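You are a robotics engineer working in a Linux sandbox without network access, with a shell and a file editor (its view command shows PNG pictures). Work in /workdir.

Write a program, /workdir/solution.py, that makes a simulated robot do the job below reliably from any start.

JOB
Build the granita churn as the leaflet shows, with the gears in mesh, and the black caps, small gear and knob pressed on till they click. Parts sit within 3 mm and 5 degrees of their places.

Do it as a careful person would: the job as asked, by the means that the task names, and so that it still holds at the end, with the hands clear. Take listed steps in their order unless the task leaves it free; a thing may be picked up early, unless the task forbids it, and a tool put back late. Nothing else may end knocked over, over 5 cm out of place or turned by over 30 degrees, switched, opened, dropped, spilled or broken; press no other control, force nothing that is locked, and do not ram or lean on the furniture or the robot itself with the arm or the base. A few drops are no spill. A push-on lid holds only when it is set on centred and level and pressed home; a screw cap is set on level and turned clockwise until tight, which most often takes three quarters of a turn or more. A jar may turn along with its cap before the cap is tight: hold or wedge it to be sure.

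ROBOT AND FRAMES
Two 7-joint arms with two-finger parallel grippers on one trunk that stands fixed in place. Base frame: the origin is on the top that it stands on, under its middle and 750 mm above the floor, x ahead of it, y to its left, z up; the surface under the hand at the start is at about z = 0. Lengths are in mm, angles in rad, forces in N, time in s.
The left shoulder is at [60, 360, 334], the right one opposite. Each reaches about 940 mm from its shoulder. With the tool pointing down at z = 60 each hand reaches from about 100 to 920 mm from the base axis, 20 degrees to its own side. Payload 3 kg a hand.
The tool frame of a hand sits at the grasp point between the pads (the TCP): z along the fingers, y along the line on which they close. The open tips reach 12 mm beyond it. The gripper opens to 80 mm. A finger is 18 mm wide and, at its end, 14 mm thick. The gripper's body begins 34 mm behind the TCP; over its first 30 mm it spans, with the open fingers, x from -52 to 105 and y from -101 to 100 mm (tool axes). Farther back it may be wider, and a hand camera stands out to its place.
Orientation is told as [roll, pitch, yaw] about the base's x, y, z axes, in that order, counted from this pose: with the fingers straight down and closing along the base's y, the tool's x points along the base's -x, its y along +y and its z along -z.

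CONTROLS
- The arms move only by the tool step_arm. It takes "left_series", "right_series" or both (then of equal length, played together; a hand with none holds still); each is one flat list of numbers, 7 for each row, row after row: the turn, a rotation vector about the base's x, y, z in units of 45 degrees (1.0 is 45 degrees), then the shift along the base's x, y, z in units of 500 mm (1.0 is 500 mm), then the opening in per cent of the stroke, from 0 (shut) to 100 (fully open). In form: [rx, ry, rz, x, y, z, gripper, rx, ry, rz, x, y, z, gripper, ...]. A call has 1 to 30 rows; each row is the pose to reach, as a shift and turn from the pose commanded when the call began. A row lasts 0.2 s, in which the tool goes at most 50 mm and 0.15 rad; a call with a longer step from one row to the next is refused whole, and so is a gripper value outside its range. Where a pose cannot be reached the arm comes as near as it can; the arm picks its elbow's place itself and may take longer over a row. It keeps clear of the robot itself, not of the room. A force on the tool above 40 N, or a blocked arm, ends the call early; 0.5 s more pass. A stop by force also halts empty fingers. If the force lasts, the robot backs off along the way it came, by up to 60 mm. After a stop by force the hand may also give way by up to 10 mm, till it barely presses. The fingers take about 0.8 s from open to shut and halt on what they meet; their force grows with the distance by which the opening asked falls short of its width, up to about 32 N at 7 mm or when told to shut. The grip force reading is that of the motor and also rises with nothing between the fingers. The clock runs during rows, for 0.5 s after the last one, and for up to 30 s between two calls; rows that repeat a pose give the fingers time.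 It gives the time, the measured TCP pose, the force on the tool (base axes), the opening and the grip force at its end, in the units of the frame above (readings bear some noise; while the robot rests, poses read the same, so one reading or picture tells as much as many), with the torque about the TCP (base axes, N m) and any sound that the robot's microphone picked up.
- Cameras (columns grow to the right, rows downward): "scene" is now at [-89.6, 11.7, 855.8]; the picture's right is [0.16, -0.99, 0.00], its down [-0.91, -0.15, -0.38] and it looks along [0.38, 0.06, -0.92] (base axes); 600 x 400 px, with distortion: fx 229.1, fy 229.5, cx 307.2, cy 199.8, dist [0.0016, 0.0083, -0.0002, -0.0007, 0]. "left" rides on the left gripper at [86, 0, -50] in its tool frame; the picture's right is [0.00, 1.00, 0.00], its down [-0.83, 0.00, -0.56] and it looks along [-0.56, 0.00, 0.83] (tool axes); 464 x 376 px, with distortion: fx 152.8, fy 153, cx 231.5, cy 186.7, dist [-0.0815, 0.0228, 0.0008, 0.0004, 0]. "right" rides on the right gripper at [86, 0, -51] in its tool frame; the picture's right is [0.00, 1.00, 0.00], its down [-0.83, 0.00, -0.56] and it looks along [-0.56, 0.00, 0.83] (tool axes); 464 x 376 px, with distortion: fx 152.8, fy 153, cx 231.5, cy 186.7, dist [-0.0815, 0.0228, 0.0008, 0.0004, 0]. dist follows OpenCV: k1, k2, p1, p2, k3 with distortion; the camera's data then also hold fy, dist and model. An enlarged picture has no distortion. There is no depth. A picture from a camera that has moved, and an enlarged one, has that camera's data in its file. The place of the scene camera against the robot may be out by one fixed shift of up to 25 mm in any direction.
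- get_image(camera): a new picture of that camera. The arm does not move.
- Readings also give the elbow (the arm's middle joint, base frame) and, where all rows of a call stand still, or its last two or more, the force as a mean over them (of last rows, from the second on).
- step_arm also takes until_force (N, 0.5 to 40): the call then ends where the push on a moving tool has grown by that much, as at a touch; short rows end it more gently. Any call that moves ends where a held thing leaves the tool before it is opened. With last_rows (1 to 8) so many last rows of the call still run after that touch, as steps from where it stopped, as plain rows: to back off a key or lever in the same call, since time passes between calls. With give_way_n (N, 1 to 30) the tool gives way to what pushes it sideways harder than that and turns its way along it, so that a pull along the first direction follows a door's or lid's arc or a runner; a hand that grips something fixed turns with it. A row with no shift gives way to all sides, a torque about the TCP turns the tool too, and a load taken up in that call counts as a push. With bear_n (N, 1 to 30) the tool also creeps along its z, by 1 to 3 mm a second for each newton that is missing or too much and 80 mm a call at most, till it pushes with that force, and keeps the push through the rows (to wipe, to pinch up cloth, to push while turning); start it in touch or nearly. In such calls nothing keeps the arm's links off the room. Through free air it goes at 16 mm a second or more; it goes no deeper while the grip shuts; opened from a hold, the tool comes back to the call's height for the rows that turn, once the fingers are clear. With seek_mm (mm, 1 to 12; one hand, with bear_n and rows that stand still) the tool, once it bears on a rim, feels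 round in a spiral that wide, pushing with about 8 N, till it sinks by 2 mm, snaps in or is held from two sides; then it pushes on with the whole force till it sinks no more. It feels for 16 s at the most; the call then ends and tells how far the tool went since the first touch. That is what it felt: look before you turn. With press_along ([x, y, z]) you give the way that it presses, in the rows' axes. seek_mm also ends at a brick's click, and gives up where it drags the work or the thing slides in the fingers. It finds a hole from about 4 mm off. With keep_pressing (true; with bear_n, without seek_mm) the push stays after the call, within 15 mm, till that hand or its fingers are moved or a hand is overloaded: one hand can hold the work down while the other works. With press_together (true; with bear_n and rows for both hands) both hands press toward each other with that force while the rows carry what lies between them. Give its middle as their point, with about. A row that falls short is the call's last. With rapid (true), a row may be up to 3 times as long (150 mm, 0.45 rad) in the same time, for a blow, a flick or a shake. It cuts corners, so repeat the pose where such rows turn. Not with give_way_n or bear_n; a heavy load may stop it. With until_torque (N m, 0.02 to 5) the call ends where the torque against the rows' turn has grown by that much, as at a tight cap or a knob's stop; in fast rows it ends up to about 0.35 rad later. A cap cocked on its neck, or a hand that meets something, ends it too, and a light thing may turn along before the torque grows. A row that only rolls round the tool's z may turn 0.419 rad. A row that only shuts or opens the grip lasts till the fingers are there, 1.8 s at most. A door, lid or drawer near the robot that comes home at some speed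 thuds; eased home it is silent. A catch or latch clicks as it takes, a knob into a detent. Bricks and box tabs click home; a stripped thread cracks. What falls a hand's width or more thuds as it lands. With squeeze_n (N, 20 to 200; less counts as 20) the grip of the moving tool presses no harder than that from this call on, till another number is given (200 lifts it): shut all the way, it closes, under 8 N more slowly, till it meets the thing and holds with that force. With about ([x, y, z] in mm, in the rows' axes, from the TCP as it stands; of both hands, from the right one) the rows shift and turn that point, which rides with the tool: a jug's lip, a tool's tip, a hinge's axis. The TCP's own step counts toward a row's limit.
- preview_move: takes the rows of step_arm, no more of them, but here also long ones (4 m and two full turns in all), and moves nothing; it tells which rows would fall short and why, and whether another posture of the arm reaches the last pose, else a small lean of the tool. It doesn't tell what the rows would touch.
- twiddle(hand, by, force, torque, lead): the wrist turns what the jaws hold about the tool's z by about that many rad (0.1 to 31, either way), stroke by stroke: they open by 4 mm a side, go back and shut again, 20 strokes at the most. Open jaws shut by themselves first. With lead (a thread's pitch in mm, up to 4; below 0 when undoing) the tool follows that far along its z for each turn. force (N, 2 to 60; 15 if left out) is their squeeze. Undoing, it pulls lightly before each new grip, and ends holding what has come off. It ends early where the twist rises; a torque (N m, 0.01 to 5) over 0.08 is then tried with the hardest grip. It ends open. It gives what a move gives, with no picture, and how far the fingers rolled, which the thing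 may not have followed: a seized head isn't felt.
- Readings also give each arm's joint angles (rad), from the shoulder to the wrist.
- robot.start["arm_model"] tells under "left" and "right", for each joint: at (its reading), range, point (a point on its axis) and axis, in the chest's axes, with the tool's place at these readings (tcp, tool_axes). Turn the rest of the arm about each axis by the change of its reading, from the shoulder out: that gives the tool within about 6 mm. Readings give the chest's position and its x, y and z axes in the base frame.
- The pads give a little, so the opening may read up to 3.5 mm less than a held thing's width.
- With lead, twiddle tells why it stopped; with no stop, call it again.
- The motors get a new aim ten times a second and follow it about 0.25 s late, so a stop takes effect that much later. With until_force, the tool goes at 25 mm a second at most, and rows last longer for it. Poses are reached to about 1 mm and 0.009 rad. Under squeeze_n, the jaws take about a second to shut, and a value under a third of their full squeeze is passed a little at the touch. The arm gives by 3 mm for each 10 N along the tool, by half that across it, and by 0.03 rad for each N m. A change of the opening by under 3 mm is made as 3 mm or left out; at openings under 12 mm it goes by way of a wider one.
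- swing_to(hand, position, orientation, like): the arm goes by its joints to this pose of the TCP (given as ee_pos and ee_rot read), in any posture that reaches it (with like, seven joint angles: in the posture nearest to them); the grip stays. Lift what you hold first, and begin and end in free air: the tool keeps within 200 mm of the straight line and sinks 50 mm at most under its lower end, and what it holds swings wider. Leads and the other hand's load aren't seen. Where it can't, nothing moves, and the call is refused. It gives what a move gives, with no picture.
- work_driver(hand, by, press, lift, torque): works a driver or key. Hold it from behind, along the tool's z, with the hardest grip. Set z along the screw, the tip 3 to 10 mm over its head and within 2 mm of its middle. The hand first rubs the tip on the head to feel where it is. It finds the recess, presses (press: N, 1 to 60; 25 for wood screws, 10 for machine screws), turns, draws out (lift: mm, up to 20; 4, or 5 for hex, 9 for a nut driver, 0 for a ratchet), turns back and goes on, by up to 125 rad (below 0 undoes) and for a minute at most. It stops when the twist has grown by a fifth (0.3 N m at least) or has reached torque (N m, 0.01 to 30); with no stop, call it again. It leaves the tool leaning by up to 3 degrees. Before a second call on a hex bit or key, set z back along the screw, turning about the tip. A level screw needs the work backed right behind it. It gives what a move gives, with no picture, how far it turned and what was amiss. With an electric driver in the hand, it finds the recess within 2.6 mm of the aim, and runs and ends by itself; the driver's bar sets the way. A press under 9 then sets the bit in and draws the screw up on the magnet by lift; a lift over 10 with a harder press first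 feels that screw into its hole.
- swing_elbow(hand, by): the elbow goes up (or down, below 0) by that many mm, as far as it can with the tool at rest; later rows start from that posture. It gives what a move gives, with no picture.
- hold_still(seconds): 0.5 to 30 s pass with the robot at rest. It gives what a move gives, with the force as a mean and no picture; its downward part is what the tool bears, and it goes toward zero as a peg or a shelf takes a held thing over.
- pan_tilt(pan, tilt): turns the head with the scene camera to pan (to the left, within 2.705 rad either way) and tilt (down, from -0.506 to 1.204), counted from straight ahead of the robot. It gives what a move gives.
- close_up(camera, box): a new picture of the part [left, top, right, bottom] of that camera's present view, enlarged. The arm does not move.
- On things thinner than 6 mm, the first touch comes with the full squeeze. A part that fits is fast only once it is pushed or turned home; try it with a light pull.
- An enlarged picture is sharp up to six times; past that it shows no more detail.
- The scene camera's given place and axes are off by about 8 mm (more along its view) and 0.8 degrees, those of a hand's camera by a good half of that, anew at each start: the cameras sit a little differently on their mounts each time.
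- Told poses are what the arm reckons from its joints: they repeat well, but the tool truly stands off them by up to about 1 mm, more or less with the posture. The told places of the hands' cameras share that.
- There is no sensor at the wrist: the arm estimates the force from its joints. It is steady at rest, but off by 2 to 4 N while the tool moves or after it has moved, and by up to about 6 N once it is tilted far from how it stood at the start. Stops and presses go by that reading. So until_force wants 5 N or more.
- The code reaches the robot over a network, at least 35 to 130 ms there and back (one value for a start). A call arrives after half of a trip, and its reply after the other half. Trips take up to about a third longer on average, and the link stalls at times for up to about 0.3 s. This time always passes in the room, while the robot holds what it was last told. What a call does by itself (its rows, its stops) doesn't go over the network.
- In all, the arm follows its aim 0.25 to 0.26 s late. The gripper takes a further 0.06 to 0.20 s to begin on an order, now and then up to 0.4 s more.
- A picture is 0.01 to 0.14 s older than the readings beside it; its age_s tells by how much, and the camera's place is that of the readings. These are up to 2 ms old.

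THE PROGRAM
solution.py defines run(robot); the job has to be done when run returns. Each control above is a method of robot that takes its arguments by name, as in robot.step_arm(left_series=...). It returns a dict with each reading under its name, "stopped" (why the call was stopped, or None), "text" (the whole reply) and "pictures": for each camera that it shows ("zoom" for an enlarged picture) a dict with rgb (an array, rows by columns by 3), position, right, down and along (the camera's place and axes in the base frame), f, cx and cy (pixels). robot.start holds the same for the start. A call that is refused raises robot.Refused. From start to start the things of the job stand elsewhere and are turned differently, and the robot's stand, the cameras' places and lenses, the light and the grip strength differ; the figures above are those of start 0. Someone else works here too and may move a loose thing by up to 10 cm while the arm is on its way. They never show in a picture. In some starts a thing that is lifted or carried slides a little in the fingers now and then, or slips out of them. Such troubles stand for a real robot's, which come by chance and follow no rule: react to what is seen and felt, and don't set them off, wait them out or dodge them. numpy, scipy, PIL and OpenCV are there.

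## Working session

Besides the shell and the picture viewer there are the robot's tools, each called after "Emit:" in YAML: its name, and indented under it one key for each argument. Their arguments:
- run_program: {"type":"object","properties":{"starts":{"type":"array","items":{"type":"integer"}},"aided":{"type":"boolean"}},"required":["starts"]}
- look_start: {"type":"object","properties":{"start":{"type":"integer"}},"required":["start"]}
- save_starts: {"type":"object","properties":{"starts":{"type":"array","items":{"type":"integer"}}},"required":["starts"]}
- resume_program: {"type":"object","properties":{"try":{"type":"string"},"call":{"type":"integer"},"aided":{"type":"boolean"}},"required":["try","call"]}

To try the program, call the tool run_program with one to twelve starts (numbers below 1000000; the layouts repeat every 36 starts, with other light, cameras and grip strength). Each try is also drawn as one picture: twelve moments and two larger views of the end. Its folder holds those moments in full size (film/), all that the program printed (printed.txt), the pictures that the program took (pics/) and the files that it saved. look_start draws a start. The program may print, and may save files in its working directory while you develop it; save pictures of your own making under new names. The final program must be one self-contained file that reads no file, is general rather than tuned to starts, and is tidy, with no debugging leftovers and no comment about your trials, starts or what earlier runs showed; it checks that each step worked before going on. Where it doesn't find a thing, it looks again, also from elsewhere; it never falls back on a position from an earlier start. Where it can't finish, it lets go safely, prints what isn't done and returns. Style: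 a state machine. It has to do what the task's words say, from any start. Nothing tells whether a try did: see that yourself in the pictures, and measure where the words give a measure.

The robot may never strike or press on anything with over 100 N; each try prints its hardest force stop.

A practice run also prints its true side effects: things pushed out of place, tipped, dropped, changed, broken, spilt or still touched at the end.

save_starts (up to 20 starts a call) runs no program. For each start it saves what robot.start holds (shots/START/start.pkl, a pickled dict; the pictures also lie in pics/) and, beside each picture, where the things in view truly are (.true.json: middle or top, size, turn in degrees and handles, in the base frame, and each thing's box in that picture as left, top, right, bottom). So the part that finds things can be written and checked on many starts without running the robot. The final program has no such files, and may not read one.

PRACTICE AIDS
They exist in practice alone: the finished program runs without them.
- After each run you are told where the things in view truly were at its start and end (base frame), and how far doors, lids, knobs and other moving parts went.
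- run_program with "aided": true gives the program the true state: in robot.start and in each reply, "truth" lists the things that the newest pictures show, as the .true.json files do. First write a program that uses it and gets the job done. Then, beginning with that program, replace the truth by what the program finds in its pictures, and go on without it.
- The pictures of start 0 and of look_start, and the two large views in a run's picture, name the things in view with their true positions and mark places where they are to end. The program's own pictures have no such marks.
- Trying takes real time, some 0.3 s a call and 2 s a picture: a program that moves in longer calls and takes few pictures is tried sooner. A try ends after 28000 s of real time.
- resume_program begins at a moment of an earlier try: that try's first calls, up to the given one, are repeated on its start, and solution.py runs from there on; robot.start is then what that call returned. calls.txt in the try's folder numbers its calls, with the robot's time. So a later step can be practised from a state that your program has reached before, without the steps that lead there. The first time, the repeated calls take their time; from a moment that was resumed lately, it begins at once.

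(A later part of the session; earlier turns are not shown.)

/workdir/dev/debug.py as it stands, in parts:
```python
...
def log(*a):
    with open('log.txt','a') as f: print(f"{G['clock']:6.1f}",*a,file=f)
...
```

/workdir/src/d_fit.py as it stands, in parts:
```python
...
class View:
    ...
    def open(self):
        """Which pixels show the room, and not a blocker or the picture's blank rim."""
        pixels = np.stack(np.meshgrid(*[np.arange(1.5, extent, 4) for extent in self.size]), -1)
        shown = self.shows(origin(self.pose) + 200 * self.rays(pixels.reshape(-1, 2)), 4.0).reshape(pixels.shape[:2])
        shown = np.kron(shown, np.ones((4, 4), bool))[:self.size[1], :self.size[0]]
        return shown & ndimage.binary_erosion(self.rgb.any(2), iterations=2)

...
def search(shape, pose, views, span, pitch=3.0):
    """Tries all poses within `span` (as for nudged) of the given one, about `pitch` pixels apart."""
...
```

View /tmp/a.png

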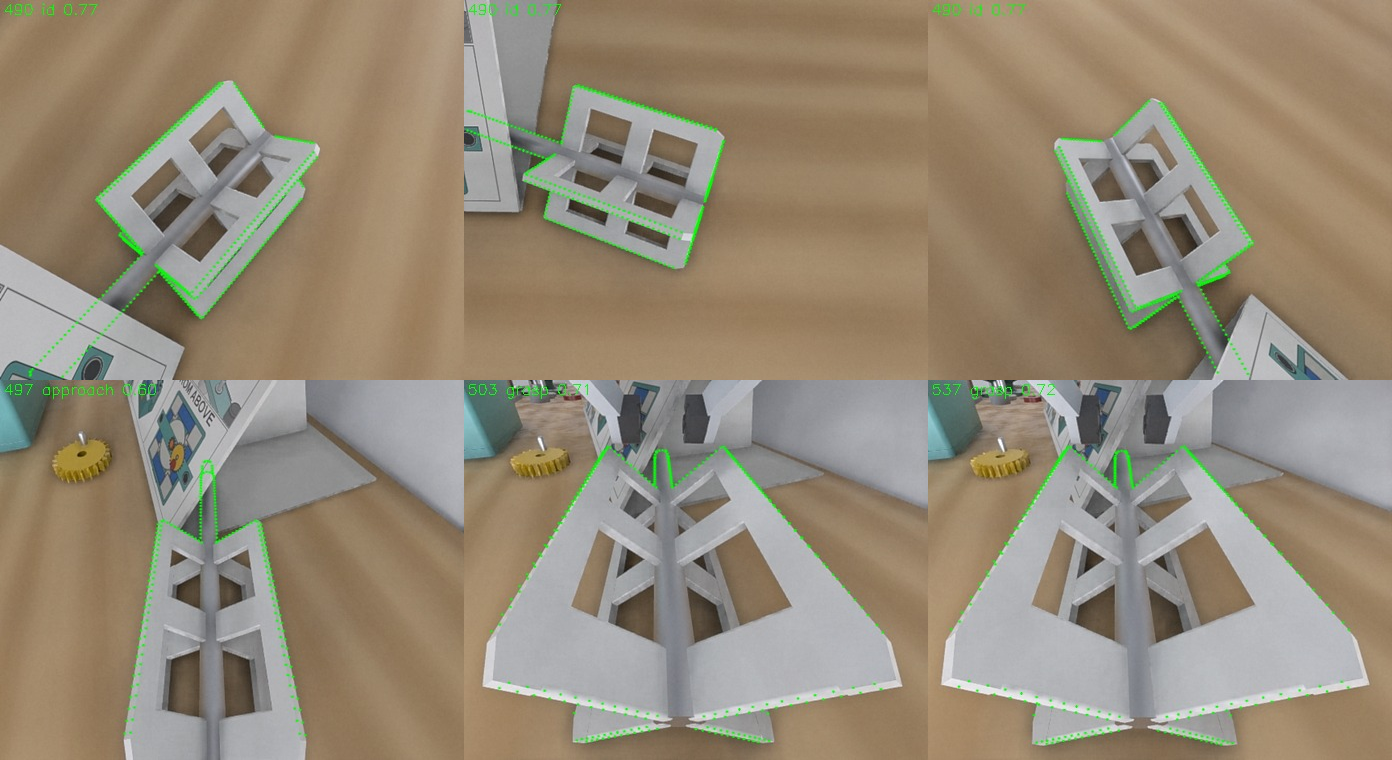

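```bash
cd /workdir && for d in runs/03[3-9]_* runs/04*; do [ -f $d/printed.txt ] || continue; n=$(grep -c "lost its load" $d/printed.txt); f=$(grep -c "FORCED" $d/log.txt 2>/dev/null); r=$(grep -E "Not done|is built" $d/printed.txt | cut -c1-40); k=$(grep -B30 "TROUBLE.*lost its load" $d/log.txt 2>/dev/null | grep -E "STATE|TROUBLE.*lost" | grep -B1 TROUBLE | grep STATE | awk '{print $3":"$5$6}' | sed 's/calls//' | tr '\n' ' '); echo "$(basename $d) slips=$n forced=$f $r | $k"; done
```

```text
033_start2 slips=0 forced=0  | 
034_start39 slips=0 forced=0  | 
034_start41 slips=0 forced=0  | 
034_start42 slips=0 forced=0  | 
034_start44 slips=0 forced=0  | 
034_start45 slips=0 forced=0  | 
034_start46 slips=0 forced=0  | 
034_start47 slips=0 forced=0  | 
034_start51 slips=0 forced=0  | 
034_start56 slips=0 forced=0  | 
034_start58 slips=0 forced=0  | 
034_start65 slips=0 forced=0  | 
034_start67 slips=0 forced=0  | 
035_start41 slips=0 forced=0  | 
035_start42 slips=0 forced=0  | 
035_start51 slips=0 forced=0  | 
035_start65 slips=0 forced=0  | 
035_start67 slips=0 forced=0  | 
035_start69 slips=0 forced=0  | 
035_start70 slips=0 forced=0  | 
036_start40 slips=1 forced=0 The churn is built. | carry:knob 
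036_start43 slips=0 forced=0 The churn is built. | 
036_start48 slips=0 forced=0 The churn is built. | 
036_start49 slips=0 forced=0 The churn is built. | 
036_start50 slips=0 forced=0 The churn is built. | 
036_start52 slips=0 forced=0 The churn is built. | 
036_start75 slips=1 forced=0 Not done: can, paddle, lid, bridge, cap, | carry:can 
037_start75 slips=0 forced=0 The churn is built. | 
037_start77 slips=1 forced=0 The churn is built. | carry:lid 
037_start78 slips=0 forced=0  | 
037_start80 slips=0 forced=0 The churn is built. | 
037_start81 slips=0 forced=0 The churn is built. | 
037_start82 slips=0 forced=0 Not done: chiller pack, can, paddle, lid | 
037_start83 slips=0 forced=0 The churn is built. | 
038_start82 slips=0 forced=0  | 
039_start72 slips=1 forced=0 The churn is built. | lower:bridge 
039_start73 slips=0 forced=0 The churn is built. | 
039_start74 slips=0 forced=0 The churn is built. | 
039_start89 slips=0 forced=0 The churn is built. | 
039_start90 slips=0 forced=0 The churn is built. | 
039_start91 slips=0 forced=0 Not done: small gear, large gear, knob | 
039_start93 slips=0 forced=0 Not done: small gear, large gear, knob | 
040_start103 slips=0 forced=0 Not done: can, paddle, lid, bridge, cap, | 
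040_start105 slips=0 forced=0 The churn is built. | 
040_start106 slips=0 forced=0 The churn is built. | 
040_start78 slips=0 forced=0 The churn is built. | 
040_start82 slips=2 forced=0 The churn is built. | lower:chillerpack carry:chillerpack 
040_start91 slips=0 forced=0 The churn is built. | 
040_start93 slips=0 forced=0 The churn is built. | 
041_start123 slips=1 forced= The churn is built. | 
041_start128 slips=0 forced= The churn is built. | 
041_start130 slips=1 forced= Not done: chiller pack, can, paddle, lid | 
041_start131 slips=1 forced= The churn is built. | 
041_start132 slips=0 forced= The churn is built. | 
041_start133 slips=0 forced= The churn is built. | 
041_start134 slips=0 forced= The churn is built. | 
042_start133 slips=0 forced=0  | 
042_start36 slips=0 forced=0  | 
042_start37 slips=0 forced=0  | 
042_start38 slips=0 forced=0  | 
042_start53 slips=0 forced=0  | 
042_start54 slips=0 forced=0  | 
043_start101 slips=0 forced=0 Not done: chiller pack, can, paddle, lid | 
043_start139 slips=1 forced=0 Not done: cap, small gear, large gear, k | carry:cap 
043_start63 slips=0 forced=0 The churn is built. | 
043_start64 slips=0 forced=0 The churn is built. | 
043_start66 slips=0 forced=0 Not done: knob | 
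043_start68 slips=0 forced=0 The churn is built. | 
043_start71 slips=0 forced=0 The churn is built. | 
044_start101 slips=1 forced=0 The churn is built. | carry:cap 
044_start123 slips=3 forced=0 The churn is built. | carry:chillerpack carry:chillerpack carry:bridge 
044_start130 slips=2 forced=0 Not done: chiller pack, can, paddle, lid | carry:chillerpack carry:chillerpack 
044_start139 slips=0 forced=0 Not done: cap, small gear, large gear, k | 
044_start66 slips=3 forced=0 The churn is built. | carry:chillerpack carry:knob set_down:knob 
044_start94 slips=0 forced=0 The churn is built. | 
045_start147 slips=0 forced=0 The churn is built. | 
045_start149 slips=0 forced=0 The churn is built. | 
045_start151 slips=0 forced=0 The churn is built. | 
045_start153 slips=1 forced=0 The churn is built. | carry:chillerpack 
045_start155 slips=0 forced=0 The churn is built. | 
045_start157 slips=2 forced=0 The churn is built. | carry:chillerpack carry:chillerpack 
045_start175 slips=0 forced=0 Not done: knob | 
046_start180 slips=1 forced=0 The churn is built. | carry:chillerpack 
046_start181 slips=2 forced=0 The churn is built. | carry:chillerpack carry:chillerpack 
046_start184 slips=1 forced=0 Not done: paddle, lid, bridge, cap, cap, | carry:paddle 
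046_start192 slips=3 forced=0 The churn is built. | lower:chillerpack carry:can carry:lid 
046_start194 slips=0 forced=0 The churn is built. | 
046_start196 slips=0 forced=0 The churn is built. | 
046_start211 slips=0 forced=0 The churn is built. | 
```

```bash
cd /workdir && grep -E "STATE|TROUBLE|NEW|plan|stopped|cand|identify" runs/046_start180/log.txt | cut -c1-230 | awk '/STATE carry 0/{f=1} f' | head -150
```

```text
 121.6 STATE carry 0 chiller pack calls 87
 126.1 STATE insert 0 chiller pack calls 92
 131.9 STATE lower 0 chiller pack calls 102
 137.9 STATE press 0 chiller pack calls 104
 139.8    step_ l (8, [-0.0, -0.0, -9.4], 0) {'until_force': 10} -> [336.8, 16.7, 99.8] F [0.0, 0.0, 0.6] gap 19.8 stopped in row 7 (left hand): TOUCH 
 139.8 STATE release 0 chiller pack calls 105
 144.3 STATE check 0 chiller pack calls 108
 146.4      NEW chiller pack [336.0, 17.0, 59.0] -90.0 0 was [[246, 17, 47], [402, 329, 47], [260, 122, 47], [153, 188, 47]]
 149.0 STATE choose 1 chiller pack calls 115
 149.0      plan chiller pack right cost 3.47 grasp 66 0.7 fetch 0.8 [261. 120.  89.   0.  11.   1.] bring 2.38 [392. -40. 101.   0.  11.  89.] cpu 0.6
 149.0 STATE approach 1 chiller pack calls 115
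 158.3 STATE grasp 1 chiller pack calls 121
 168.0 STATE carry 1 chiller pack calls 128
 174.0 STATE insert 1 chiller pack calls 133
 180.1 STATE lower 1 chiller pack calls 143
 186.0 STATE press 1 chiller pack calls 145
 188.3    step_ r (9, [-0.0, -0.0, -9.8], 0) {'until_force': 10} -> [391.7, -39.4, 101.2] F [-0.4, 2.3, 1.9] gap 65.7 stopped in row 9 (right hand): TOUCH 
 188.3 STATE release 1 chiller pack calls 146
 193.0 STATE check 1 chiller pack calls 149
 195.2      NEW chiller pack [392.0, -40.0, 59.0] -1.0 0 was [[402, 329, 47], [260, 122, 47], [153, 188, 47], [336, 17, 59]]
 197.7 STATE choose 2 chiller pack calls 156
 197.7      plan chiller pack right cost 2.06 grasp 66 0.2 fetch 0.31 [ 402.  328.   88.    0.    0. -112.] bring 1.75 [448.  16.  99.   0.   0. 179.] cpu 0.2
 197.7 STATE approach 2 chiller pack calls 156
 202.4 STATE grasp 2 chiller pack calls 160
 207.8      NEW spindle holder [425.0, 435.0, 15.0] -90.0 0 was []
 212.2 STATE carry 2 chiller pack calls 167
 216.6    swing r   -> [445.9, 226.2, 268.0] F [0.0, 0.8, 0.4] gap 27.7 stopped (right hand): the held thing left the tool 
 216.6 TROUBLE the right hand has lost its load
 216.6 STATE recover 2 chiller pack calls 171
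 218.2 STATE resume 2 chiller pack calls 172
 218.2 STATE seek 2 chiller pack calls 172
 220.2      NEW chiller pack [488.0, 335.0, 10.0] 54.0 90 was [[260, 122, 47], [153, 188, 47], [336, 17, 59], [392, -40, 59]]
 220.2      NEW freezing can [430.0, 214.0, 53.0] 135.0 0 was [[433, 212, 53]]
 234.5      cand chiller pack [(0.9, 1, [488, 335, -35]), (0.48, 1, [342, -60, -179]), (0.41, 2, [475, 317, 144]), (0.4, 2, [524, 323, 55]), (0.39, 2, [322, -24, 80]), (0.31, 1, [519, 312, 144]), (0.28, 0, [335, 8, 90])]
 234.5 STATE inspect 2 chiller pack calls 181
 252.9      identify chiller pack 3 0.81 (1, array([488.97, 335.08,   0.  ,   0.  ,   0.  , -35.66]))
 252.9 STATE choose 2 chiller pack calls 191
 252.9      plan chiller pack right cost 3.23 grasp 20 0.6 fetch 1.3 [154. 186.  89.   0. -11. 117.] bring 1.93 [448.  15. 101.   0. -11.  89.] cpu 0.2
 252.9 STATE approach 2 chiller pack calls 191
 264.5 STATE grasp 2 chiller pack calls 197
 275.1 STATE carry 2 chiller pack calls 204
 282.8 STATE insert 2 chiller pack calls 210
 288.9 STATE lower 2 chiller pack calls 219
 290.4    step_ r (8, [-0.0, -0.0, -12.0], 0) {'until_force': 7.0} -> [448.0, 14.0, 172.4] F [-1.2, 0.9, 1.2] gap 19.8 stopped in row 5 (right hand): TOUCH 
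 291.8    step_ r (8, [-0.0, -0.0, -12.0], 0) {'until_force': 7.0} -> [448.0, 14.3, 172.3] F [-1.3, 0.8, 1.3] gap 19.8 stopped in row 4 (right hand): TOUCH 
 310.5    step_ r (8, [-0.0, -0.0, -12.0], 0) {'until_force': 7.0} -> [446.9, 15.4, 169.3] F [2.0, 1.8, -1.0] gap 19.8 stopped in row 4 (right hand): TOUCH 
 329.2    step_ r (8, [-0.0, -0.0, -12.0], 0) {'until_force': 7.0} -> [445.3, 15.9, 168.1] F [-2.3, 0.3, 0.8] gap 19.8 stopped in row 3 (right hand): TOUCH 
 348.0    step_ r (8, [-0.0, -0.0, -12.0], 0) {'until_force': 7.0} -> [445.7, 13.3, 168.2] F [0.9, 2.2, 0.7] gap 19.8 stopped in row 4 (right hand): TOUCH 
 366.6    step_ r (8, [-0.0, -0.0, -12.0], 0) {'until_force': 7.0} -> [442.7, 13.8, 167.9] F [0.9, 3.0, 1.4] gap 19.8 stopped in row 4 (right hand): TOUCH 
 366.6 TROUBLE the chiller pack did not go in
 366.6 STATE recover 2 chiller pack calls 234
 369.3 STATE route 2 chiller pack calls 236
 369.3      plan chiller pack right cost 3.23 grasp 20 0.6 fetch 1.3 [154. 186.  89.   0. -11. 117.] bring 0.8 [280. 200.  89.  -1. -19.  30.] cpu 0.4
 369.3 STATE carry 2 chiller pack calls 236
 375.1 STATE set_down 2 chiller pack calls 240
 380.5    step_ r (6, [-0.0, -0.0, -7.0], 0) {'until_force': 5} -> [278.5, 200.4, 88.9] F [2.1, 1.2, -0.9] gap 19.8 stopped in row 6 (right hand): TOUCH 
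 384.5 STATE choose 2 chiller pack calls 247
 384.5      plan chiller pack right cost 1.92 grasp 20 0.0 fetch 0.09 [280. 200.  88.   0.   0.  30.] bring 1.83 [448.  15.  99.   0.   0.  89.] cpu 0.1
 384.5 STATE approach 2 chiller pack calls 247
 387.4      NEW chiller pack [278.0, 199.0, 47.0] 30.0 0 was 
 387.4 STATE grasp 2 chiller pack calls 251
 397.1 STATE carry 2 chiller pack calls 258
 404.3 STATE insert 2 chiller pack calls 264
 410.2 STATE lower 2 chiller pack calls 274
 416.1 STATE press 2 chiller pack calls 276
 418.1    step_ r (8, [-0.0, -0.0, -9.5], 0) {'until_force': 10} -> [448.3, 16.6, 99.5] F [-0.5, 1.2, 1.9] gap 19.8 stopped in row 7 (right hand): TOUCH 
 418.1 STATE release 2 chiller pack calls 277
 422.7 STATE check 2 chiller pack calls 280
 425.7      NEW chiller pack [449.0, 15.0, 59.0] 89.0 0 was 
 428.3 STATE choose 3 chiller pack calls 287
 428.3 STATE make_room 3 chiller pack calls 287
 428.3 STATE trim_margins 3 chiller pack calls 287
 428.3 TROUBLE there is no clear way to take the chiller pack
 428.3 STATE recover 3 chiller pack calls 287
 428.3 STATE choose 3 chiller pack calls 287
 428.3      plan chiller pack left cost 9.89 grasp 66 6.1 fetch 8.91 [464. 353.  15.   0. -11. -36.] bring 0.68 [ 434. -345.   15.   -0.  -11.  -30.] cpu 2.6
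 428.3 STATE approach 3 chiller pack calls 287
 441.6 STATE grasp 3 chiller pack calls 293
 451.6 STATE carry 3 chiller pack calls 300
 462.6 STATE set_down 3 chiller pack calls 307
 471.2 STATE choose 3 chiller pack calls 314
 471.2      plan chiller pack right cost 3.56 grasp 66 0.3 fetch 0.42 [ 498. -382.   16.    0.   36.  -30.] bring 2.84 [ 243.  186.   91.    0.  -54. -120.] cpu 2.4
 471.2 STATE approach 3 chiller pack calls 314
 483.6      NEW chiller pack [458.0, -359.0, 10.0] 61.0 90 was 
 483.6 STATE grasp 3 chiller pack calls 320
 494.2 STATE carry 3 chiller pack calls 327
 504.9 STATE set_down 3 chiller pack calls 333
 510.1    step_ r (6, [-0.0, -0.0, -7.0], 0) {'until_force': 5} -> [243.9, 186.8, 91.3] F [-1.2, 0.6, 4.3] gap 65.7 stopped in row 6 (right hand): TOUCH 
 513.7 STATE choose 3 chiller pack calls 340
 513.7      plan chiller pack right cost 4.42 grasp 20 1.7 fetch 1.8 [258. 170.  89.   0.  11. -30.] bring 2.62 [413.  72. 101.   0.  11.  -1.] cpu 0.9
 513.7 STATE approach 3 chiller pack calls 340
 522.9      NEW chiller pack [240.0, 180.0, 47.0] -30.0 0 was 
 522.9 STATE grasp 3 chiller pack calls 345
 532.5 STATE carry 3 chiller pack calls 352
 539.6 STATE insert 3 chiller pack calls 358
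 544.6 STATE lower 3 chiller pack calls 366
 550.5 STATE press 3 chiller pack calls 368
 552.7    step_ r (9, [-0.0, -0.0, -10.0], 0) {'until_force': 10} -> [413.6, 72.5, 101.5] F [-0.2, 0.9, 1.5] gap 19.8 stopped in row 8 (right hand): TOUCH 
 552.7 STATE release 3 chiller pack calls 369
 557.9 STATE check 3 chiller pack calls 372
 560.4      NEW chiller pack [393.0, 73.0, 59.0] 0.0 0 was 
 562.9 STATE choose 4 chiller pack calls 379
 562.9      plan can right cost 2.7 grasp 4 0.0 fetch 0.08 [430. 252.  90.   0.   0. 180.] bring 2.62 [421.  45. 102.   0.   0. 134.] cpu 0.5
 562.9 STATE approach 4 can calls 379
 567.2 STATE grasp 4 can calls 382
 576.9 STATE carry 4 can calls 389
 584.4 STATE insert 4 can calls 395
 590.0 STATE lower 4 can calls 405
 596.9 STATE press 4 can calls 407
 599.0    step_ r (9, [-0.0, -0.0, -9.7], 0) {'until_force': 10} -> [421.7, 44.3, 102.1] F [-0.6, 1.2, -1.0] gap 3.8 stopped in row 7 (right hand): TOUCH 
 599.0 STATE release 4 can calls 408
 603.7 STATE check 4 can calls 411
 606.9      NEW freezing can [393.0, 17.0, 65.0] 90.0 0 was [[433, 212, 53], [430, 214, 53]]
 609.4 STATE choose 5 can calls 418
 609.4      plan paddle right cost 0.55 grasp 10 0.0 fetch 0.04 [ 454. -191.  122.    0.    0.  -37.] bring 0.51 [392.  16. 137.   0.   0.  67.] cpu 0.1
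 609.4 STATE approach 5 paddle calls 418
 615.8 STATE grasp 5 paddle calls 421
 626.0 STATE carry 5 paddle calls 428
 633.5 STATE insert 5 paddle calls 434
 640.9 STATE lower 5 paddle calls 446
 648.1 STATE press 5 paddle calls 448
 650.5    step_ r (10, [-0.0, -0.0, -10.8], 0) {'until_force': 10} -> [392.4, 16.8, 137.6] F [0.7, 1.9, -0.3] gap 9.7 stopped in row 10 (right hand): TOUCH 
 650.5 STATE release 5 paddle calls 449
 655.4 STATE check 5 paddle calls 452
 657.8      NEW churn paddle [393.0, 17.0, 91.0] 89.0 0 was [[455, -192, 75]]
 660.4 STATE choose 6 paddle calls 459
 660.4      plan lid right cost 4.46 grasp 27 2.0 fetch 3.54 [206. 335.  28.   0. -32. 135.] bring 0.91 [394.  16. 137.   0. -32. 179.] cpu 1.8
 660.4 STATE approach 6 lid calls 459
 666.3 STATE grasp 6 lid calls 463
 678.8 STATE carry 6 lid calls 472
 686.8 STATE insert 6 lid calls 478
 689.8 STATE lower 6 lid calls 484
 694.7 STATE press 6 lid calls 486
 696.6    step_ r (9, [-0.0, -0.0, -9.8], 0) {'until_force': 10} -> [395.1, 16.8, 138.3] F [0.2, 2.0, 1.1] gap 27.0 stopped in row 7 (right hand): TOUCH 
 696.6 STATE centre 6 lid calls 487
 697.4 STATE release 6 lid calls 488
 701.1 STATE check 6 lid calls 491
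 703.7      NEW can lid [392.0, 17.0, 124.0] 62.0 0 was [[204, 337, 14]]
 706.2 STATE choose 7 lid calls 498
 706.2      plan bridge right cost 2.72 grasp 30 1.0 fetch 1.52 [146.  19.  16.   0.  23.  67.] bring 1.2 [392.  16. 156.   0.  23.  89.] cpu 0.1
 706.2 STATE approach 7 bridge calls 498
 712.6 STATE grasp 7 bridge calls 501
 722.7 STATE carry 7 bridge calls 508
 727.3 STATE insert 7 bridge calls 513
 733.9 STATE lower 7 bridge calls 525
 737.5 STATE press 7 bridge calls 527
 739.6    step_ r (9, [-0.0, -0.0, -10.0], 0) {'until_force': 10} -> [391.5, 16.7, 157.9] F [0.5, 0.9, -0.2] gap 29.6 stopped in row 8 (right hand): TOUCH 
 739.6 STATE release 7 bridge calls 528
 742.8 STATE check 7 bridge calls 531
 745.2      NEW gear bridge [392.0, 17.0, 153.0] -90.0 0 was [[147, 20, 13]]
```

```bash
cd /workdir && awk '$1>=262 && $1<=312' runs/046_start180/log.txt | cut -c1-230; grep -n "40 N\|above\|force on" runs/046_start180/log.txt | cut -c1-300 | head
```

```text
 262.3    swing r   -> [489.4, -200.6, 423.3] F [0.9, 0.5, -0.4] gap 79.6  
 264.5    swing r   -> [186.0, 123.8, 218.8] F [1.8, 2.5, -0.4] gap 79.6  
 264.5      settle [ 0.96 -0.48  0.61] at [153.39 187.77 117.2 ] 0.84
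 264.5 STATE grasp 2 chiller pack calls 197
 265.9    step_ r (1, [0.0, 0.0, 0.0], 32)  -> [186.4, 123.7, 219.0] F [1.9, 2.3, -0.4] gap 32.5  
 271.3    step_ r (4, [-32.8, 63.6, -94.9], 32) {'until_force': 16.0} -> [153.8, 187.4, 124.4] F [-0.3, 1.0, 0.7] gap 32.5  
 271.3      settle [ 0.93 -0.13 -0.3 ] at [153.09 188.65 116.9 ] 0.8
 273.2    step_ r (6, [-0.5, 0.8, -30.3], 32) {'until_force': 8.0} -> [153.8, 188.5, 93.7] F [0.1, 1.1, -1.0] gap 32.5  
 274.1    step_ r (2, [-0.5, -0.3, -4.6], 32)  -> [152.7, 188.3, 89.5] F [0.2, 1.5, 0.0] gap 32.5  
 275.1    step_ r (1, [0.0, 0.0, 0.0], 0)  -> [152.7, 188.3, 89.4] F [0.1, 1.6, 0.1] gap 19.8  
 275.1      fit fit_load [0.43 0.13 0.19 0.37 0.47 0.11] 0.93
 275.1 STATE carry 2 chiller pack calls 204
 276.4    step_ r (3, [0.0, 0.0, 34.7], 0)  -> [152.2, 187.8, 123.8] F [-0.5, 1.5, -2.1] gap 19.8  
 278.1    step_ r (5, [34.6, -63.2, 95.3], 0)  -> [187.1, 124.9, 218.9] F [0.7, 3.3, -1.7] gap 19.8  
 278.1      fit fit_load [-0.56  0.13  0.33 -0.08 -0.23  0.04] 0.91
 280.7    swing r   -> [291.8, 116.5, 292.8] F [0.4, 0.4, -0.3] gap 19.8  
 282.8    swing r   -> [447.7, 15.2, 294.0] F [-1.4, 2.7, -0.7] gap 19.8  
 282.8 STATE insert 2 chiller pack calls 210
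 282.8      HELD off chiller pack [ 0.3 -2.8  0.4] tilt 0 1
 282.8      fit fit_load [ 0.04 -0.03  0.   -0.13  0.12 -0.1 ] 0.88
 282.8      fit fit_load [-0.38 -0.04 -0.04 -0.13  0.11 -0.11] 0.9
 282.8      fit fit_load [ 0.13 -0.04 -0.11 -0.06 -0.58 -0.03] 0.86
 282.8      fit fit_load [-0.51 -0.05 -0.98 -0.    0.28  0.01] 0.79
 282.8      fit fit_load [-0.14 -0.12 -0.03 -0.09  0.3  -0.  ] 0.75
 282.8      fit fit_load [-0.2  -0.11  0.06 -0.06  0.37 -0.01] 0.67
 282.8      HELD off chiller pack [ 0.4 -2.7  0.4] tilt 0 0
 282.8      edges 307
 282.8      fit sight_stand [ 0.22  1.05 -0.03  0.    0.   -0.01] 0.87
 285.5    step_ r (4, [1.2, -0.9, -105.6], 0)  -> [449.4, 14.4, 188.8] F [1.7, 1.7, -1.2] gap 19.8  
 285.5      HELD off chiller pack [ 0.8 -2.3 -0.3] tilt 1 0
 285.5      fit fit_load [ 0.24 -0.17 -0.03 -0.23 -1.36 -0.06] 0.93
 285.5      HELD off chiller pack [ 0.7 -3.1 -0.4] tilt 1 1
 285.5      edges 207
 285.5      fit sight_stand [ 0.21 -0.41  0.01  0.    0.   -0.02] 0.85
 286.6    step_ r (1, [-1.1, -0.1, -11.8], 0)  -> [447.9, 14.6, 176.7] F [0.9, 0.5, -1.1] gap 19.8  
 287.3    step_ r (1, [0.4, -0.3, 0.3], 0)  -> [449.0, 13.6, 177.3] F [0.7, 0.8, -1.1] gap 19.8  
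 288.1    step_ r (1, [-0.7, 0.7, -0.3], 0)  -> [447.5, 14.9, 177.0] F [-0.2, 0.4, -0.2] gap 19.8  
 288.9    step_ r (1, [0.8, -0.6, -0.0], 0)  -> [449.0, 13.8, 176.8] F [-0.1, 0.4, -1.4] gap 19.8  
 288.9 STATE lower 2 chiller pack calls 219
 290.4    step_ r (8, [-0.0, -0.0, -12.0], 0) {'until_force': 7.0} -> [448.0, 14.0, 172.4] F [-1.2, 0.9, 1.2] gap 19.8 stopped in row 5 (right hand): TOUCH 
 291.8    step_ r (8, [-0.0, -0.0, -12.0], 0) {'until_force': 7.0} -> [448.0, 14.3, 172.3] F [-1.3, 0.8, 1.3] gap 19.8 stopped in row 4 (right hand): TOUCH 
 291.8      HELD off chiller pack [ 1.1 -2.9  0.2] tilt 2 0
 291.8      fit fit_load [ 0.16  0.02  0.33 -0.25  0.65 -0.14] 0.98
 309.1    step_ r (3, [0.0, 0.0, 0.0], 0) {'bear_n': 12, 'seek_mm': 3, 'press_along': [0, 0, -1]} -> [447.6, 15.7, 169.7] F [2.6, 0.8, 4.9] gap 19.8  {'the right tool went since the first touch': [-0.8, 1.1, -2.6]}
 310.5    step_ r (8, [-0.0, -0.0, -12.0], 0) {'until_force': 7.0} -> [446.9, 15.4, 169.3] F [2.0, 1.8, -1.0] gap 19.8 stopped in row 4 (right hand): TOUCH 
 310.5      HELD off chiller pack [ 0.1 -5.5  1.5] tilt 7 1
 310.5      fit fit_load [ 1.23  0.01  0.4  -0.13  1.97 -0.01] 0.78
 310.5      fit fit_load [-0.93 -0.02  0.56 -0.01 -0.04  0.03] 0.93
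 310.5      fit fit_load [ 0.28 -0.01 -2.78 -0.32  2.79 -0.1 ] 0.92
 310.5      fit fit_load [ 0.82 -0.09 -0.43 -0.34  3.52 -0.04] 0.74
 310.5      fit fit_load [ 0.98 -0.09 -0.37 -0.33  3.4  -0.05] 0.71
 310.5      fit fit_load [ 1.08 -0.1   0.23 -0.29  3.86 -0.07] 0.77
1025: 995.2    step_ l (1, [0.0, 0.0, 0.0], 27)  -> [239.6, -100.0, 12.5] F [0.0, 0.0, 1.4] gap 27.2 stopped in row 1 (left hand): the force on the tool passed its limit at 40 N (the readings are from after the stop) {'stops so far': '1, the hardest at 40 N'}
1026: 996.4    step_ l (3, [0.0, 0.0, 35.6], 27)  -> [239.7, -100.3, 48.3] F [0.3, 0.1, 0.6] gap 27.4  {'stops so far': '1, the hardest at 40 N'}
1027: 997.8    step_ l (4, [0.3, 0.3, 94.8], 27)  -> [240.6, -99.6, 142.9] F [0.0, -1.6, 1.8] gap 27.4  {'stops so far': '1, the hardest at 40 N'}
1031: 999.7    swing l   -> [254.3, -126.5, 129.3] F [-0.5, 0.6, 1.7] gap 27.4  {'stops so far': '1, the hardest at 40 N'}
1032:1001.1    swing l   -> [304.4, -132.3, 146.2] F [-0.7, 0.0, 3.3] gap 27.4  {'stops so far': '1, the hardest at 40 N'}
1033:1002.5    step_ l (1, [0.0, 0.0, 0.0], 80)  -> [304.2, -133.0, 145.8] F [-1.1, -0.7, 3.6] gap 80.0  {'stops so far': '1, the hardest at 40 N'}
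1037:1004.1    step_ l (1, [0.0, 0.0, 0.0], 30)  -> [304.2, -133.0, 145.7] F [-1.0, -0.8, 3.7] gap 29.6  {'stops so far': '1, the hardest at 40 N'}
1038:1009.4    step_ l (4, [-62.7, 28.6, -94.5], 30) {'until_force': 16.0} -> [241.2, -103.9, 51.3] F [0.0, -1.4, 2.6] gap 29.6  {'stops so far': '1, the hardest at 40 N'}
1043:1010.8    step_ l (1, [0.0, 0.0, 0.0], 27)  -> [241.4, -103.9, 51.5] F [-0.6, -0.4, 2.7] gap 26.6  {'stops so far': '1, the hardest at 40 N'}
1044:1012.4    step_ l (5, [62.8, -28.3, 94.7], 27)  -> [304.1, -131.6, 146.1] F [-1.0, 0.2, 2.3] gap 26.6  {'stops so far': '1, the hardest at 40 N'}
```

```bash
cd /workdir && awk '/STATE choose 12/{f=1} f' runs/046_start180/log.txt | grep -v "edges" | cut -c1-250 | head -70
```

```text
 963.1 STATE choose 12 large gear calls 720
 963.1      plan knob left cost 8.38 grasp 18 5.5 fetch 7.19 [ 276. -316.   13.    0.    0.  160.] bring 1.18 [ 240. -100.   13.    0.    0.  -90.] cpu 3.1
 963.1 STATE approach 12 knob calls 720
 969.4    swing l   -> [349.2, -175.8, 166.6] F [0.6, -0.3, 1.6] gap 79.8  
 971.8    swing l   -> [344.8, -302.0, 143.0] F [0.2, 0.8, 1.0] gap 79.8  
 971.8      settle [0.06 0.41 1.14] at [ 275.96 -316.04  160.96] 0.89
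 971.8 STATE grasp 12 knob calls 724
 973.2    step_ l (1, [0.0, 0.0, 0.0], 30)  -> [344.8, -301.9, 142.6] F [1.0, 0.9, 0.6] gap 30.4  
 978.5    step_ l (4, [-68.8, -14.1, -94.5], 30) {'until_force': 16.0} -> [275.9, -315.6, 48.3] F [1.3, 0.4, 1.4] gap 30.4  
 978.5      settle [ 0.37  0.06 -0.12] at [ 275.59 -315.98  160.84] 0.77
 980.4    step_ l (6, [-0.3, -0.4, -30.2], 30) {'until_force': 8.0} -> [275.3, -316.6, 18.4] F [0.6, -0.7, 1.8] gap 30.4  
 981.4    step_ l (2, [0.3, 0.6, -5.3], 30)  -> [275.6, -316.3, 12.9] F [0.9, 0.3, 0.9] gap 30.4  
 982.5    step_ l (1, [0.0, 0.0, 0.0], 0)  -> [275.5, -316.3, 12.9] F [0.0, 0.3, 1.0] gap 17.3  
 982.5      fit fit_load [ 0.23 -0.32 -0.61  0.11 -1.75 -0.04] 0.58
 982.5 STATE carry 12 knob calls 731
 983.8    step_ l (3, [0.0, 0.0, 35.2], 0)  -> [275.8, -315.9, 48.3] F [0.9, 0.2, 1.2] gap 17.3  
 985.4    step_ l (5, [68.9, 14.3, 94.8], 0)  -> [344.9, -301.4, 143.3] F [0.1, -0.5, 0.7] gap 17.3  
 985.4      HELD off crank knob [0.5 0.4 0.1] tilt 85 88
 985.4      fit fit_load [ 0.18 -0.08 -0.16  0.04  0.28 -0.04] 0.63
 987.3    swing l   -> [280.1, -236.2, 103.1] F [0.4, 0.1, 0.4] gap 17.3  
 989.4    swing l   -> [240.0, -100.0, 143.4] F [-0.1, 0.3, 0.2] gap 17.3  
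 989.4 STATE set_down 12 knob calls 737
 989.4      HELD off crank knob [ 0.1  0.4 -0.1] tilt 85 88
 989.4      fit fit_load [ 0.2   0.04 -0.2  -0.01 -0.03  0.  ] 0.72
 991.0    step_ l (4, [0.0, 0.3, -95.9], 0)  -> [240.2, -99.9, 46.9] F [0.5, 0.1, 0.7] gap 17.1  
 992.7    step_ l (6, [-0.0, -0.0, -30.0], 0) {'until_force': 7.0} -> [239.6, -100.0, 17.2] F [-0.1, 0.0, 0.8] gap 17.1  
 994.3    step_ l (5, [-0.0, -0.0, -4.8], 0) {'until_force': 5} -> [239.8, -100.1, 12.8] F [-0.9, -0.8, 2.5] gap 17.1  
 995.2    step_ l (1, [0.0, 0.0, 0.0], 27)  -> [239.6, -100.0, 12.5] F [0.0, 0.0, 1.4] gap 27.2 stopped in row 1 (left hand): the force on the tool passed its limit at 40 N (the readings are from after the stop) {'stops so far': '1, the hardest at 40
 996.4    step_ l (3, [0.0, 0.0, 35.6], 27)  -> [239.7, -100.3, 48.3] F [0.3, 0.1, 0.6] gap 27.4  {'stops so far': '1, the hardest at 40 N'}
 997.8    step_ l (4, [0.3, 0.3, 94.8], 27)  -> [240.6, -99.6, 142.9] F [0.0, -1.6, 1.8] gap 27.4  {'stops so far': '1, the hardest at 40 N'}
 997.8 STATE choose 12 knob calls 744
 997.8      plan knob left cost 2.91 grasp 18 0.4 fetch 1.67 [ 240. -104.   16.    0.   37.  -90.] bring 1.24 [382. -24. 184.   0. -51. 134.] cpu 0.4
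 997.8 STATE approach 12 knob calls 744
 999.7    swing l   -> [254.3, -126.5, 129.3] F [-0.5, 0.6, 1.7] gap 27.4  {'stops so far': '1, the hardest at 40 N'}
1001.1    swing l   -> [304.4, -132.3, 146.2] F [-0.7, 0.0, 3.3] gap 27.4  {'stops so far': '1, the hardest at 40 N'}
1002.5    step_ l (1, [0.0, 0.0, 0.0], 80)  -> [304.2, -133.0, 145.8] F [-1.1, -0.7, 3.6] gap 80.0  {'stops so far': '1, the hardest at 40 N'}
1002.5      NEW crank knob [241.0, -100.0, 9.0] 92.0 87 was [[276, -315, 9]]
1002.5      settle [0.07 1.34 1.6 ] at [ 241.34 -100.07  -88.4 ] 0.9
1002.5 STATE grasp 12 knob calls 749
1004.1    step_ l (1, [0.0, 0.0, 0.0], 30)  -> [304.2, -133.0, 145.7] F [-1.0, -0.8, 3.7] gap 29.6  {'stops so far': '1, the hardest at 40 N'}
1009.4    step_ l (4, [-62.7, 28.6, -94.5], 30) {'until_force': 16.0} -> [241.2, -103.9, 51.3] F [0.0, -1.4, 2.6] gap 29.6  {'stops so far': '1, the hardest at 40 N'}
1009.4      NEW crank knob [276.0, -135.0, 9.0] 98.0 87 was [[276, -315, 9], [241, -100, 9]]
1009.4      settle [1.5  1.5  7.45] at [ 242.88 -101.53  -80.95] 0.0
1009.4 TROUBLE the knob is not where it was
1009.4 STATE recover 12 knob calls 752
1010.8    step_ l (1, [0.0, 0.0, 0.0], 27)  -> [241.4, -103.9, 51.5] F [-0.6, -0.4, 2.7] gap 26.6  {'stops so far': '1, the hardest at 40 N'}
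1012.4    step_ l (5, [62.8, -28.3, 94.7], 27)  -> [304.1, -131.6, 146.1] F [-1.0, 0.2, 2.3] gap 26.6  {'stops so far': '1, the hardest at 40 N'}
1012.4 STATE resume 12 knob calls 754
1012.4 STATE seek 12 knob calls 754
1013.7    step_ l (1, [0.0, 0.0, 0.0], 80)  -> [304.1, -132.0, 145.8] F [-1.3, 0.3, 2.9] gap 80.0  {'stops so far': '1, the hardest at 40 N'}
1015.9    swing l   -> [241.1, -83.6, 299.8] F [0.6, -0.8, 0.6] gap 80.0  {'stops so far': '1, the hardest at 40 N'}
1018.3    swing l   -> [241.3, -83.6, 299.9] F [1.8, -0.2, 0.4] gap 80.0  {'stops so far': '1, the hardest at 40 N'}
1022.4    swing l   -> [240.7, -83.5, 300.0] F [1.2, 0.5, 1.4] gap 80.0  {'stops so far': '1, the hardest at 40 N'}
1022.4      cand knob [(0.88, 0, [275, -135, -82]), (0.4, 0, [276, -147, -84]), (0.4, 0, [274, -128, -85])]
1022.4 STATE inspect 12 knob calls 761
1024.3    swing l   -> [276.1, -136.0, 148.0] F [0.7, -0.7, -0.6] gap 80.0  {'stops so far': '1, the hardest at 40 N'}
1026.8    swing l   -> [276.3, -136.1, 148.0] F [0.5, -0.1, 0.8] gap 80.0  {'stops so far': '1, the hardest at 40 N'}
1031.0    swing l   -> [276.2, -136.0, 148.1] F [0.8, 0.2, 0.5] gap 80.0  {'stops so far': '1, the hardest at 40 N'}
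1031.0      identify knob 3 0.79 (0, array([ 275.66, -136.12,    0.  ,    0.  ,    0.  ,  -82.73]))
1031.0 STATE choose 12 knob calls 767
1031.0      plan knob left cost 2.52 grasp 18 0.4 fetch 1.28 [ 276. -140.   16.    0.   37.  -83.] bring 1.24 [382. -24. 184.   0. -51. 134.] cpu 0.2
1031.0 STATE approach 12 knob calls 767
1040.8    swing l   -> [260.5, -116.3, 80.4] F [0.2, 0.1, 3.3] gap 80.0  {'stops so far': '1, the hardest at 40 N'}
1042.5    swing l   -> [276.5, -140.8, 146.3] F [0.6, -0.6, 2.3] gap 80.0  {'stops so far': '1, the hardest at 40 N'}
1042.5      settle [-0.87  0.6   0.53] at [ 276.14 -135.17  -82.2 ] 0.82
1042.5 STATE grasp 12 knob calls 771
1044.2    step_ l (1, [0.0, 0.0, 0.0], 30)  -> [276.2, -140.9, 146.1] F [-0.4, -1.0, 2.5] gap 30.2  {'stops so far': '1, the hardest at 40 N'}
1048.6    step_ l (4, [0.5, 1.4, -94.9], 30) {'until_force': 16.0} -> [276.4, -139.4, 50.8] F [-0.1, -1.5, 2.3] gap 30.2  {'stops so far': '1, the hardest at 40 N'}
1048.6      settle [ 0.42 -0.04 -0.19] at [ 276.16 -135.6   -82.39] 0.83
1050.5    step_ l (5, [0.3, -0.5, -29.6], 30) {'until_force': 8.0} -> [277.0, -139.9, 21.0] F [0.2, -0.6, 3.2] gap 30.2  {'stops so far': '1, the hardest at 40 N'}
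```

```bash
cd /workdir && cat > dev/slips.py <<'EOF'
import glob,re,sys
for f in sorted(glob.glob('/workdir/runs/*/log.txt')):
    L=open(f).read().split('\n')
    if any('FORCED' in l for l in L): continue
    for i,l in enumerate(L):
        if 'TROUBLE' in l and 'lost its load' in l:
            j=max(k for k in range(i) if 'STATE carry' in L[k] and 'STATE grasp' in ''.join(L[max(0,k-14):k]))
            st=[x for x in L[:i] if 'STATE' in x][-1].split()
            moves=[x for x in L[j:i] if '->' in x]
            pos=lambda x:re.search(r'-> (\[.*?\])',x).group(1)
            p0=pos([x for x in L[:j] if '->' in x][-1])
            new=[x for x in L[i:i+60] if 'NEW' in x][:2]
            print(f.split('/')[3],st[2],' '.join(st[4:-2]),'dt',round(float(l.split()[0])-float(L[j].split()[0]),1),'n',len(moves),p0,'->',pos(moves[-1]),'|',' ; '.join(x.split('NEW')[1].split('was')[0] for x in new))
EOF
python3 dev/slips.py; sed -n 150,200p dev/debug.py; cat dev/drops_all.txt; cat dev/planfall.py
```

```text
036_start40 carry knob dt 2.0 n 2 [159.0, -211.2, 15.5] -> [159.6, -208.8, 51.9] |  crank knob [131.0, -144.0, 9.0] 98.0 87  ;  crank knob [360.0, 119.0, 9.0] -147.0 87 
036_start75 carry can dt 2.7 n 2 [438.9, 130.7, 107.9] -> [440.6, 130.6, 238.1] |  freezing can [562.0, 205.0, 42.0] -59.0 90 
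037_start77 carry lid dt 2.3 n 2 [305.2, 216.2, 25.9] -> [305.4, 216.3, 130.2] |  can lid [308.0, 218.0, 14.0] 14.0 0 
039_start72 lower bridge dt 14.7 n 11 [146.6, 19.5, 15.6] -> [387.0, 17.0, 165.2] |  gear bridge [392.0, 17.0, 153.0] -91.0 0 
040_start82 lower chiller pack dt 19.2 n 12 [469.5, -200.4, 88.9] -> [353.0, -415.3, 119.8] |  chiller pack [351.0, -415.0, 59.0] -178.0 0 
040_start82 carry chiller pack dt 1.7 n 1 [249.8, -186.4, 94.4] -> [249.7, -186.3, 129.8] |  chiller pack [237.0, -189.0, 47.0] -171.0 0 
043_start139 carry cap dt 5.8 n 3 [190.2, -441.5, 16.2] -> [322.3, -309.5, 209.5] |  locking cap [341.0, -322.0, 9.0] -28.0 180 
044_start101 carry cap dt 6.1 n 3 [180.7, -246.9, 16.7] -> [273.0, -171.4, 187.4] |  locking cap [211.0, -369.0, 10.0] -106.0 90  ;  locking cap [371.0, -103.0, 159.0] 67.0 0 
044_start123 carry chiller pack dt 1.5 n 1 [343.6, 385.7, 89.2] -> [343.4, 385.8, 123.6] |  chiller pack [351.0, 387.0, 47.0] 24.0 0 
044_start123 carry chiller pack dt 1.5 n 1 [265.0, 290.2, 88.6] -> [265.0, 290.2, 124.5] |  chiller pack [266.0, 289.0, 47.0] 111.0 0 
044_start123 carry bridge dt 1.5 n 1 [230.9, -147.2, 14.1] -> [230.4, -147.1, 47.9] |  gear bridge [234.0, -151.0, 13.0] -156.0 0 
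044_start130 carry chiller pack dt 3.1 n 2 [414.8, 238.6, 90.1] -> [415.1, 238.0, 220.6] |  chiller pack [350.0, 265.0, 10.0] -123.0 90 
044_start130 carry chiller pack dt 2.9 n 2 [320.6, 200.9, 90.8] -> [321.0, 201.2, 217.7] |  chiller pack [376.0, 144.0, 33.0] -136.0 90  ;  chiller pack [322.0, 220.0, 33.0] -17.0 90 
044_start66 carry chiller pack dt 2.8 n 2 [477.4, 243.8, 88.6] -> [477.6, 244.1, 217.1] | 
044_start66 carry knob dt 7.5 n 3 [571.1, -284.7, 16.3] -> [535.7, -289.8, 198.6] |  crank knob [693.0, -378.0, 9.0] -55.0 87 
044_start66 set_down knob dt 15.7 n 7 [691.6, -378.2, 16.2] -> [236.2, -132.7, 31.0] |  crank knob [241.0, -142.0, 9.0] -149.0 87 
045_start153 carry chiller pack dt 2.8 n 2 [450.2, 190.1, 89.6] -> [451.3, 190.4, 210.8] |  chiller pack [451.0, 199.0, 47.0] -65.0 0 
045_start157 carry chiller pack dt 2.0 n 2 [290.7, 56.9, 88.1] -> [290.6, 56.7, 137.1] |  chiller pack [289.0, 79.0, 47.0] 93.0 0  ;  chiller pack [367.0, 11.0, 47.0] -138.0 0 
045_start157 carry chiller pack dt 4.7 n 3 [333.1, 64.5, 87.6] -> [369.5, 3.8, 260.3] |  chiller pack [367.0, 11.0, 47.0] -138.0 0 
046_start180 carry chiller pack dt 4.4 n 3 [402.6, 328.3, 87.8] -> [445.9, 226.2, 268.0] |  chiller pack [488.0, 335.0, 10.0] 54.0 90  ;  freezing can [430.0, 214.0, 53.0] 135.0 0 
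046_start181 carry chiller pack dt 2.8 n 2 [490.0, 148.7, 87.3] -> [489.8, 149.2, 218.4] |  chiller pack [491.0, 147.0, 47.0] 101.0 0  ;  chiller pack [469.0, 55.0, 33.0] -153.0 90 
046_start181 carry chiller pack dt 2.7 n 2 [492.3, 148.1, 88.0] -> [491.4, 147.8, 208.3] |  chiller pack [469.0, 55.0, 33.0] -153.0 90  ;  spindle holder [425.0, 435.0, 15.0] -90.0 0 
046_start184 carry paddle dt 2.9 n 2 [415.3, -341.7, 122.7] -> [416.6, -343.3, 252.9] |  churn paddle [506.0, -315.0, 27.0] -20.0 90  ;  leaflet [581.0, -77.0, 133.0] -90.0 0 
046_start192 lower chiller pack dt 20.2 n 13 [275.3, 209.7, 89.1] -> [369.2, -186.8, 120.1] |  chiller pack [369.0, -187.0, 59.0] 0.0 0 
046_start192 carry can dt 1.6 n 1 [375.4, 81.0, 107.8] -> [375.2, 81.1, 141.6] |  freezing can [359.0, 49.0, 53.0] -6.0 0 
046_start192 carry lid dt 2.7 n 2 [182.6, 88.4, 24.2] -> [182.6, 89.9, 154.1] |  can lid [186.0, 90.0, 14.0] -109.0 0 
        hand.slide(Z*dice.uniform(45,100),turning=np.r_[dice.normal(size=2)*.09,0]);log('FORCED DROP',self.part.kind.name)
        hand.unload();hand.opening=min(80,self.plan.grasp.width+12);hand.slide(np.r_[dice.normal(size=2)*12,30],pace=15)
        raise Lost('forced drop')
    return _carry(self)
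carry_.__name__='carry';Churn.carry=carry_
T0=time.time()
class Watchdog(Exception): pass
def run(robot):
    robot=Proxy(robot);t=time.time()
    try:
        if robot.start.get('clock',1)==0 and 'arm_model' in robot.start: Churn(robot).run()
        else:
            u=U(open(open('/workdir/dev/resume.txt').read().strip(),'rb'));u.robot=robot
            G['n'],G['clock'],name,c=u.load();print('resumed',G['clock'],robot.start.get('clock'))
            c.failed=c.failed and getattr(c,c.failed);c.close_views=[];c.traces=getattr(c,'traces',[])
            first=getattr(c,name);c.rise=first;c.run()
    except Exception: traceback.print_exc(file=sys.stdout,limit=-4)
    import resource;print('real',round(time.time()-t),'cpu',round(time.process_time()),'MB',resource.getrusage(0).ru_maxrss//1024)
chiller pack,chiller pack,can,paddle,cap,cap,small gear
from plan import *
seed=int(sys.argv[1]);dice=np.random.default_rng(seed)
for d in sys.argv[2:]:
    done=set()
    def fell(c,out):
        k=c.step.kind
        if len(k.rests)<2 or len(c.built) in done or len(c.loose())!=1: return
        done.add(len(c.built));p=c.loose()[0];at=origin(p.pose);i=dice.integers(1,len(k.rests));room=c.room(c.hands[0],without=p)
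        for _ in range(300):
            a=dice.uniform(0,2*PI);p.lay(k.rests[i],standing(*(at[:2]+dice.uniform(30,100)*np.array([np.cos(a),np.sin(a)])),0,a+dice.normal()*.5))
            if room.around_points(p.skin).min()>1: break
        out.append(f'\n   FELL {k.name} r{i} {p6(p.spot)[[0,1,5]].round().astype(int)}')
    c,out,t=whole(f'/workdir/dev/lay/{d}.pkl',fell=fell)
    if len(c.built)<13:
        c.failed=None
        with open(f'/workdir/dev/hard/f{seed}_{d}.pkl','wb') as o: P(o).dump((0,0,'choose',c))
    print(d,f'{t:.0f}s',' | '.join(out).replace('chiller p','p'),flush=True)
```

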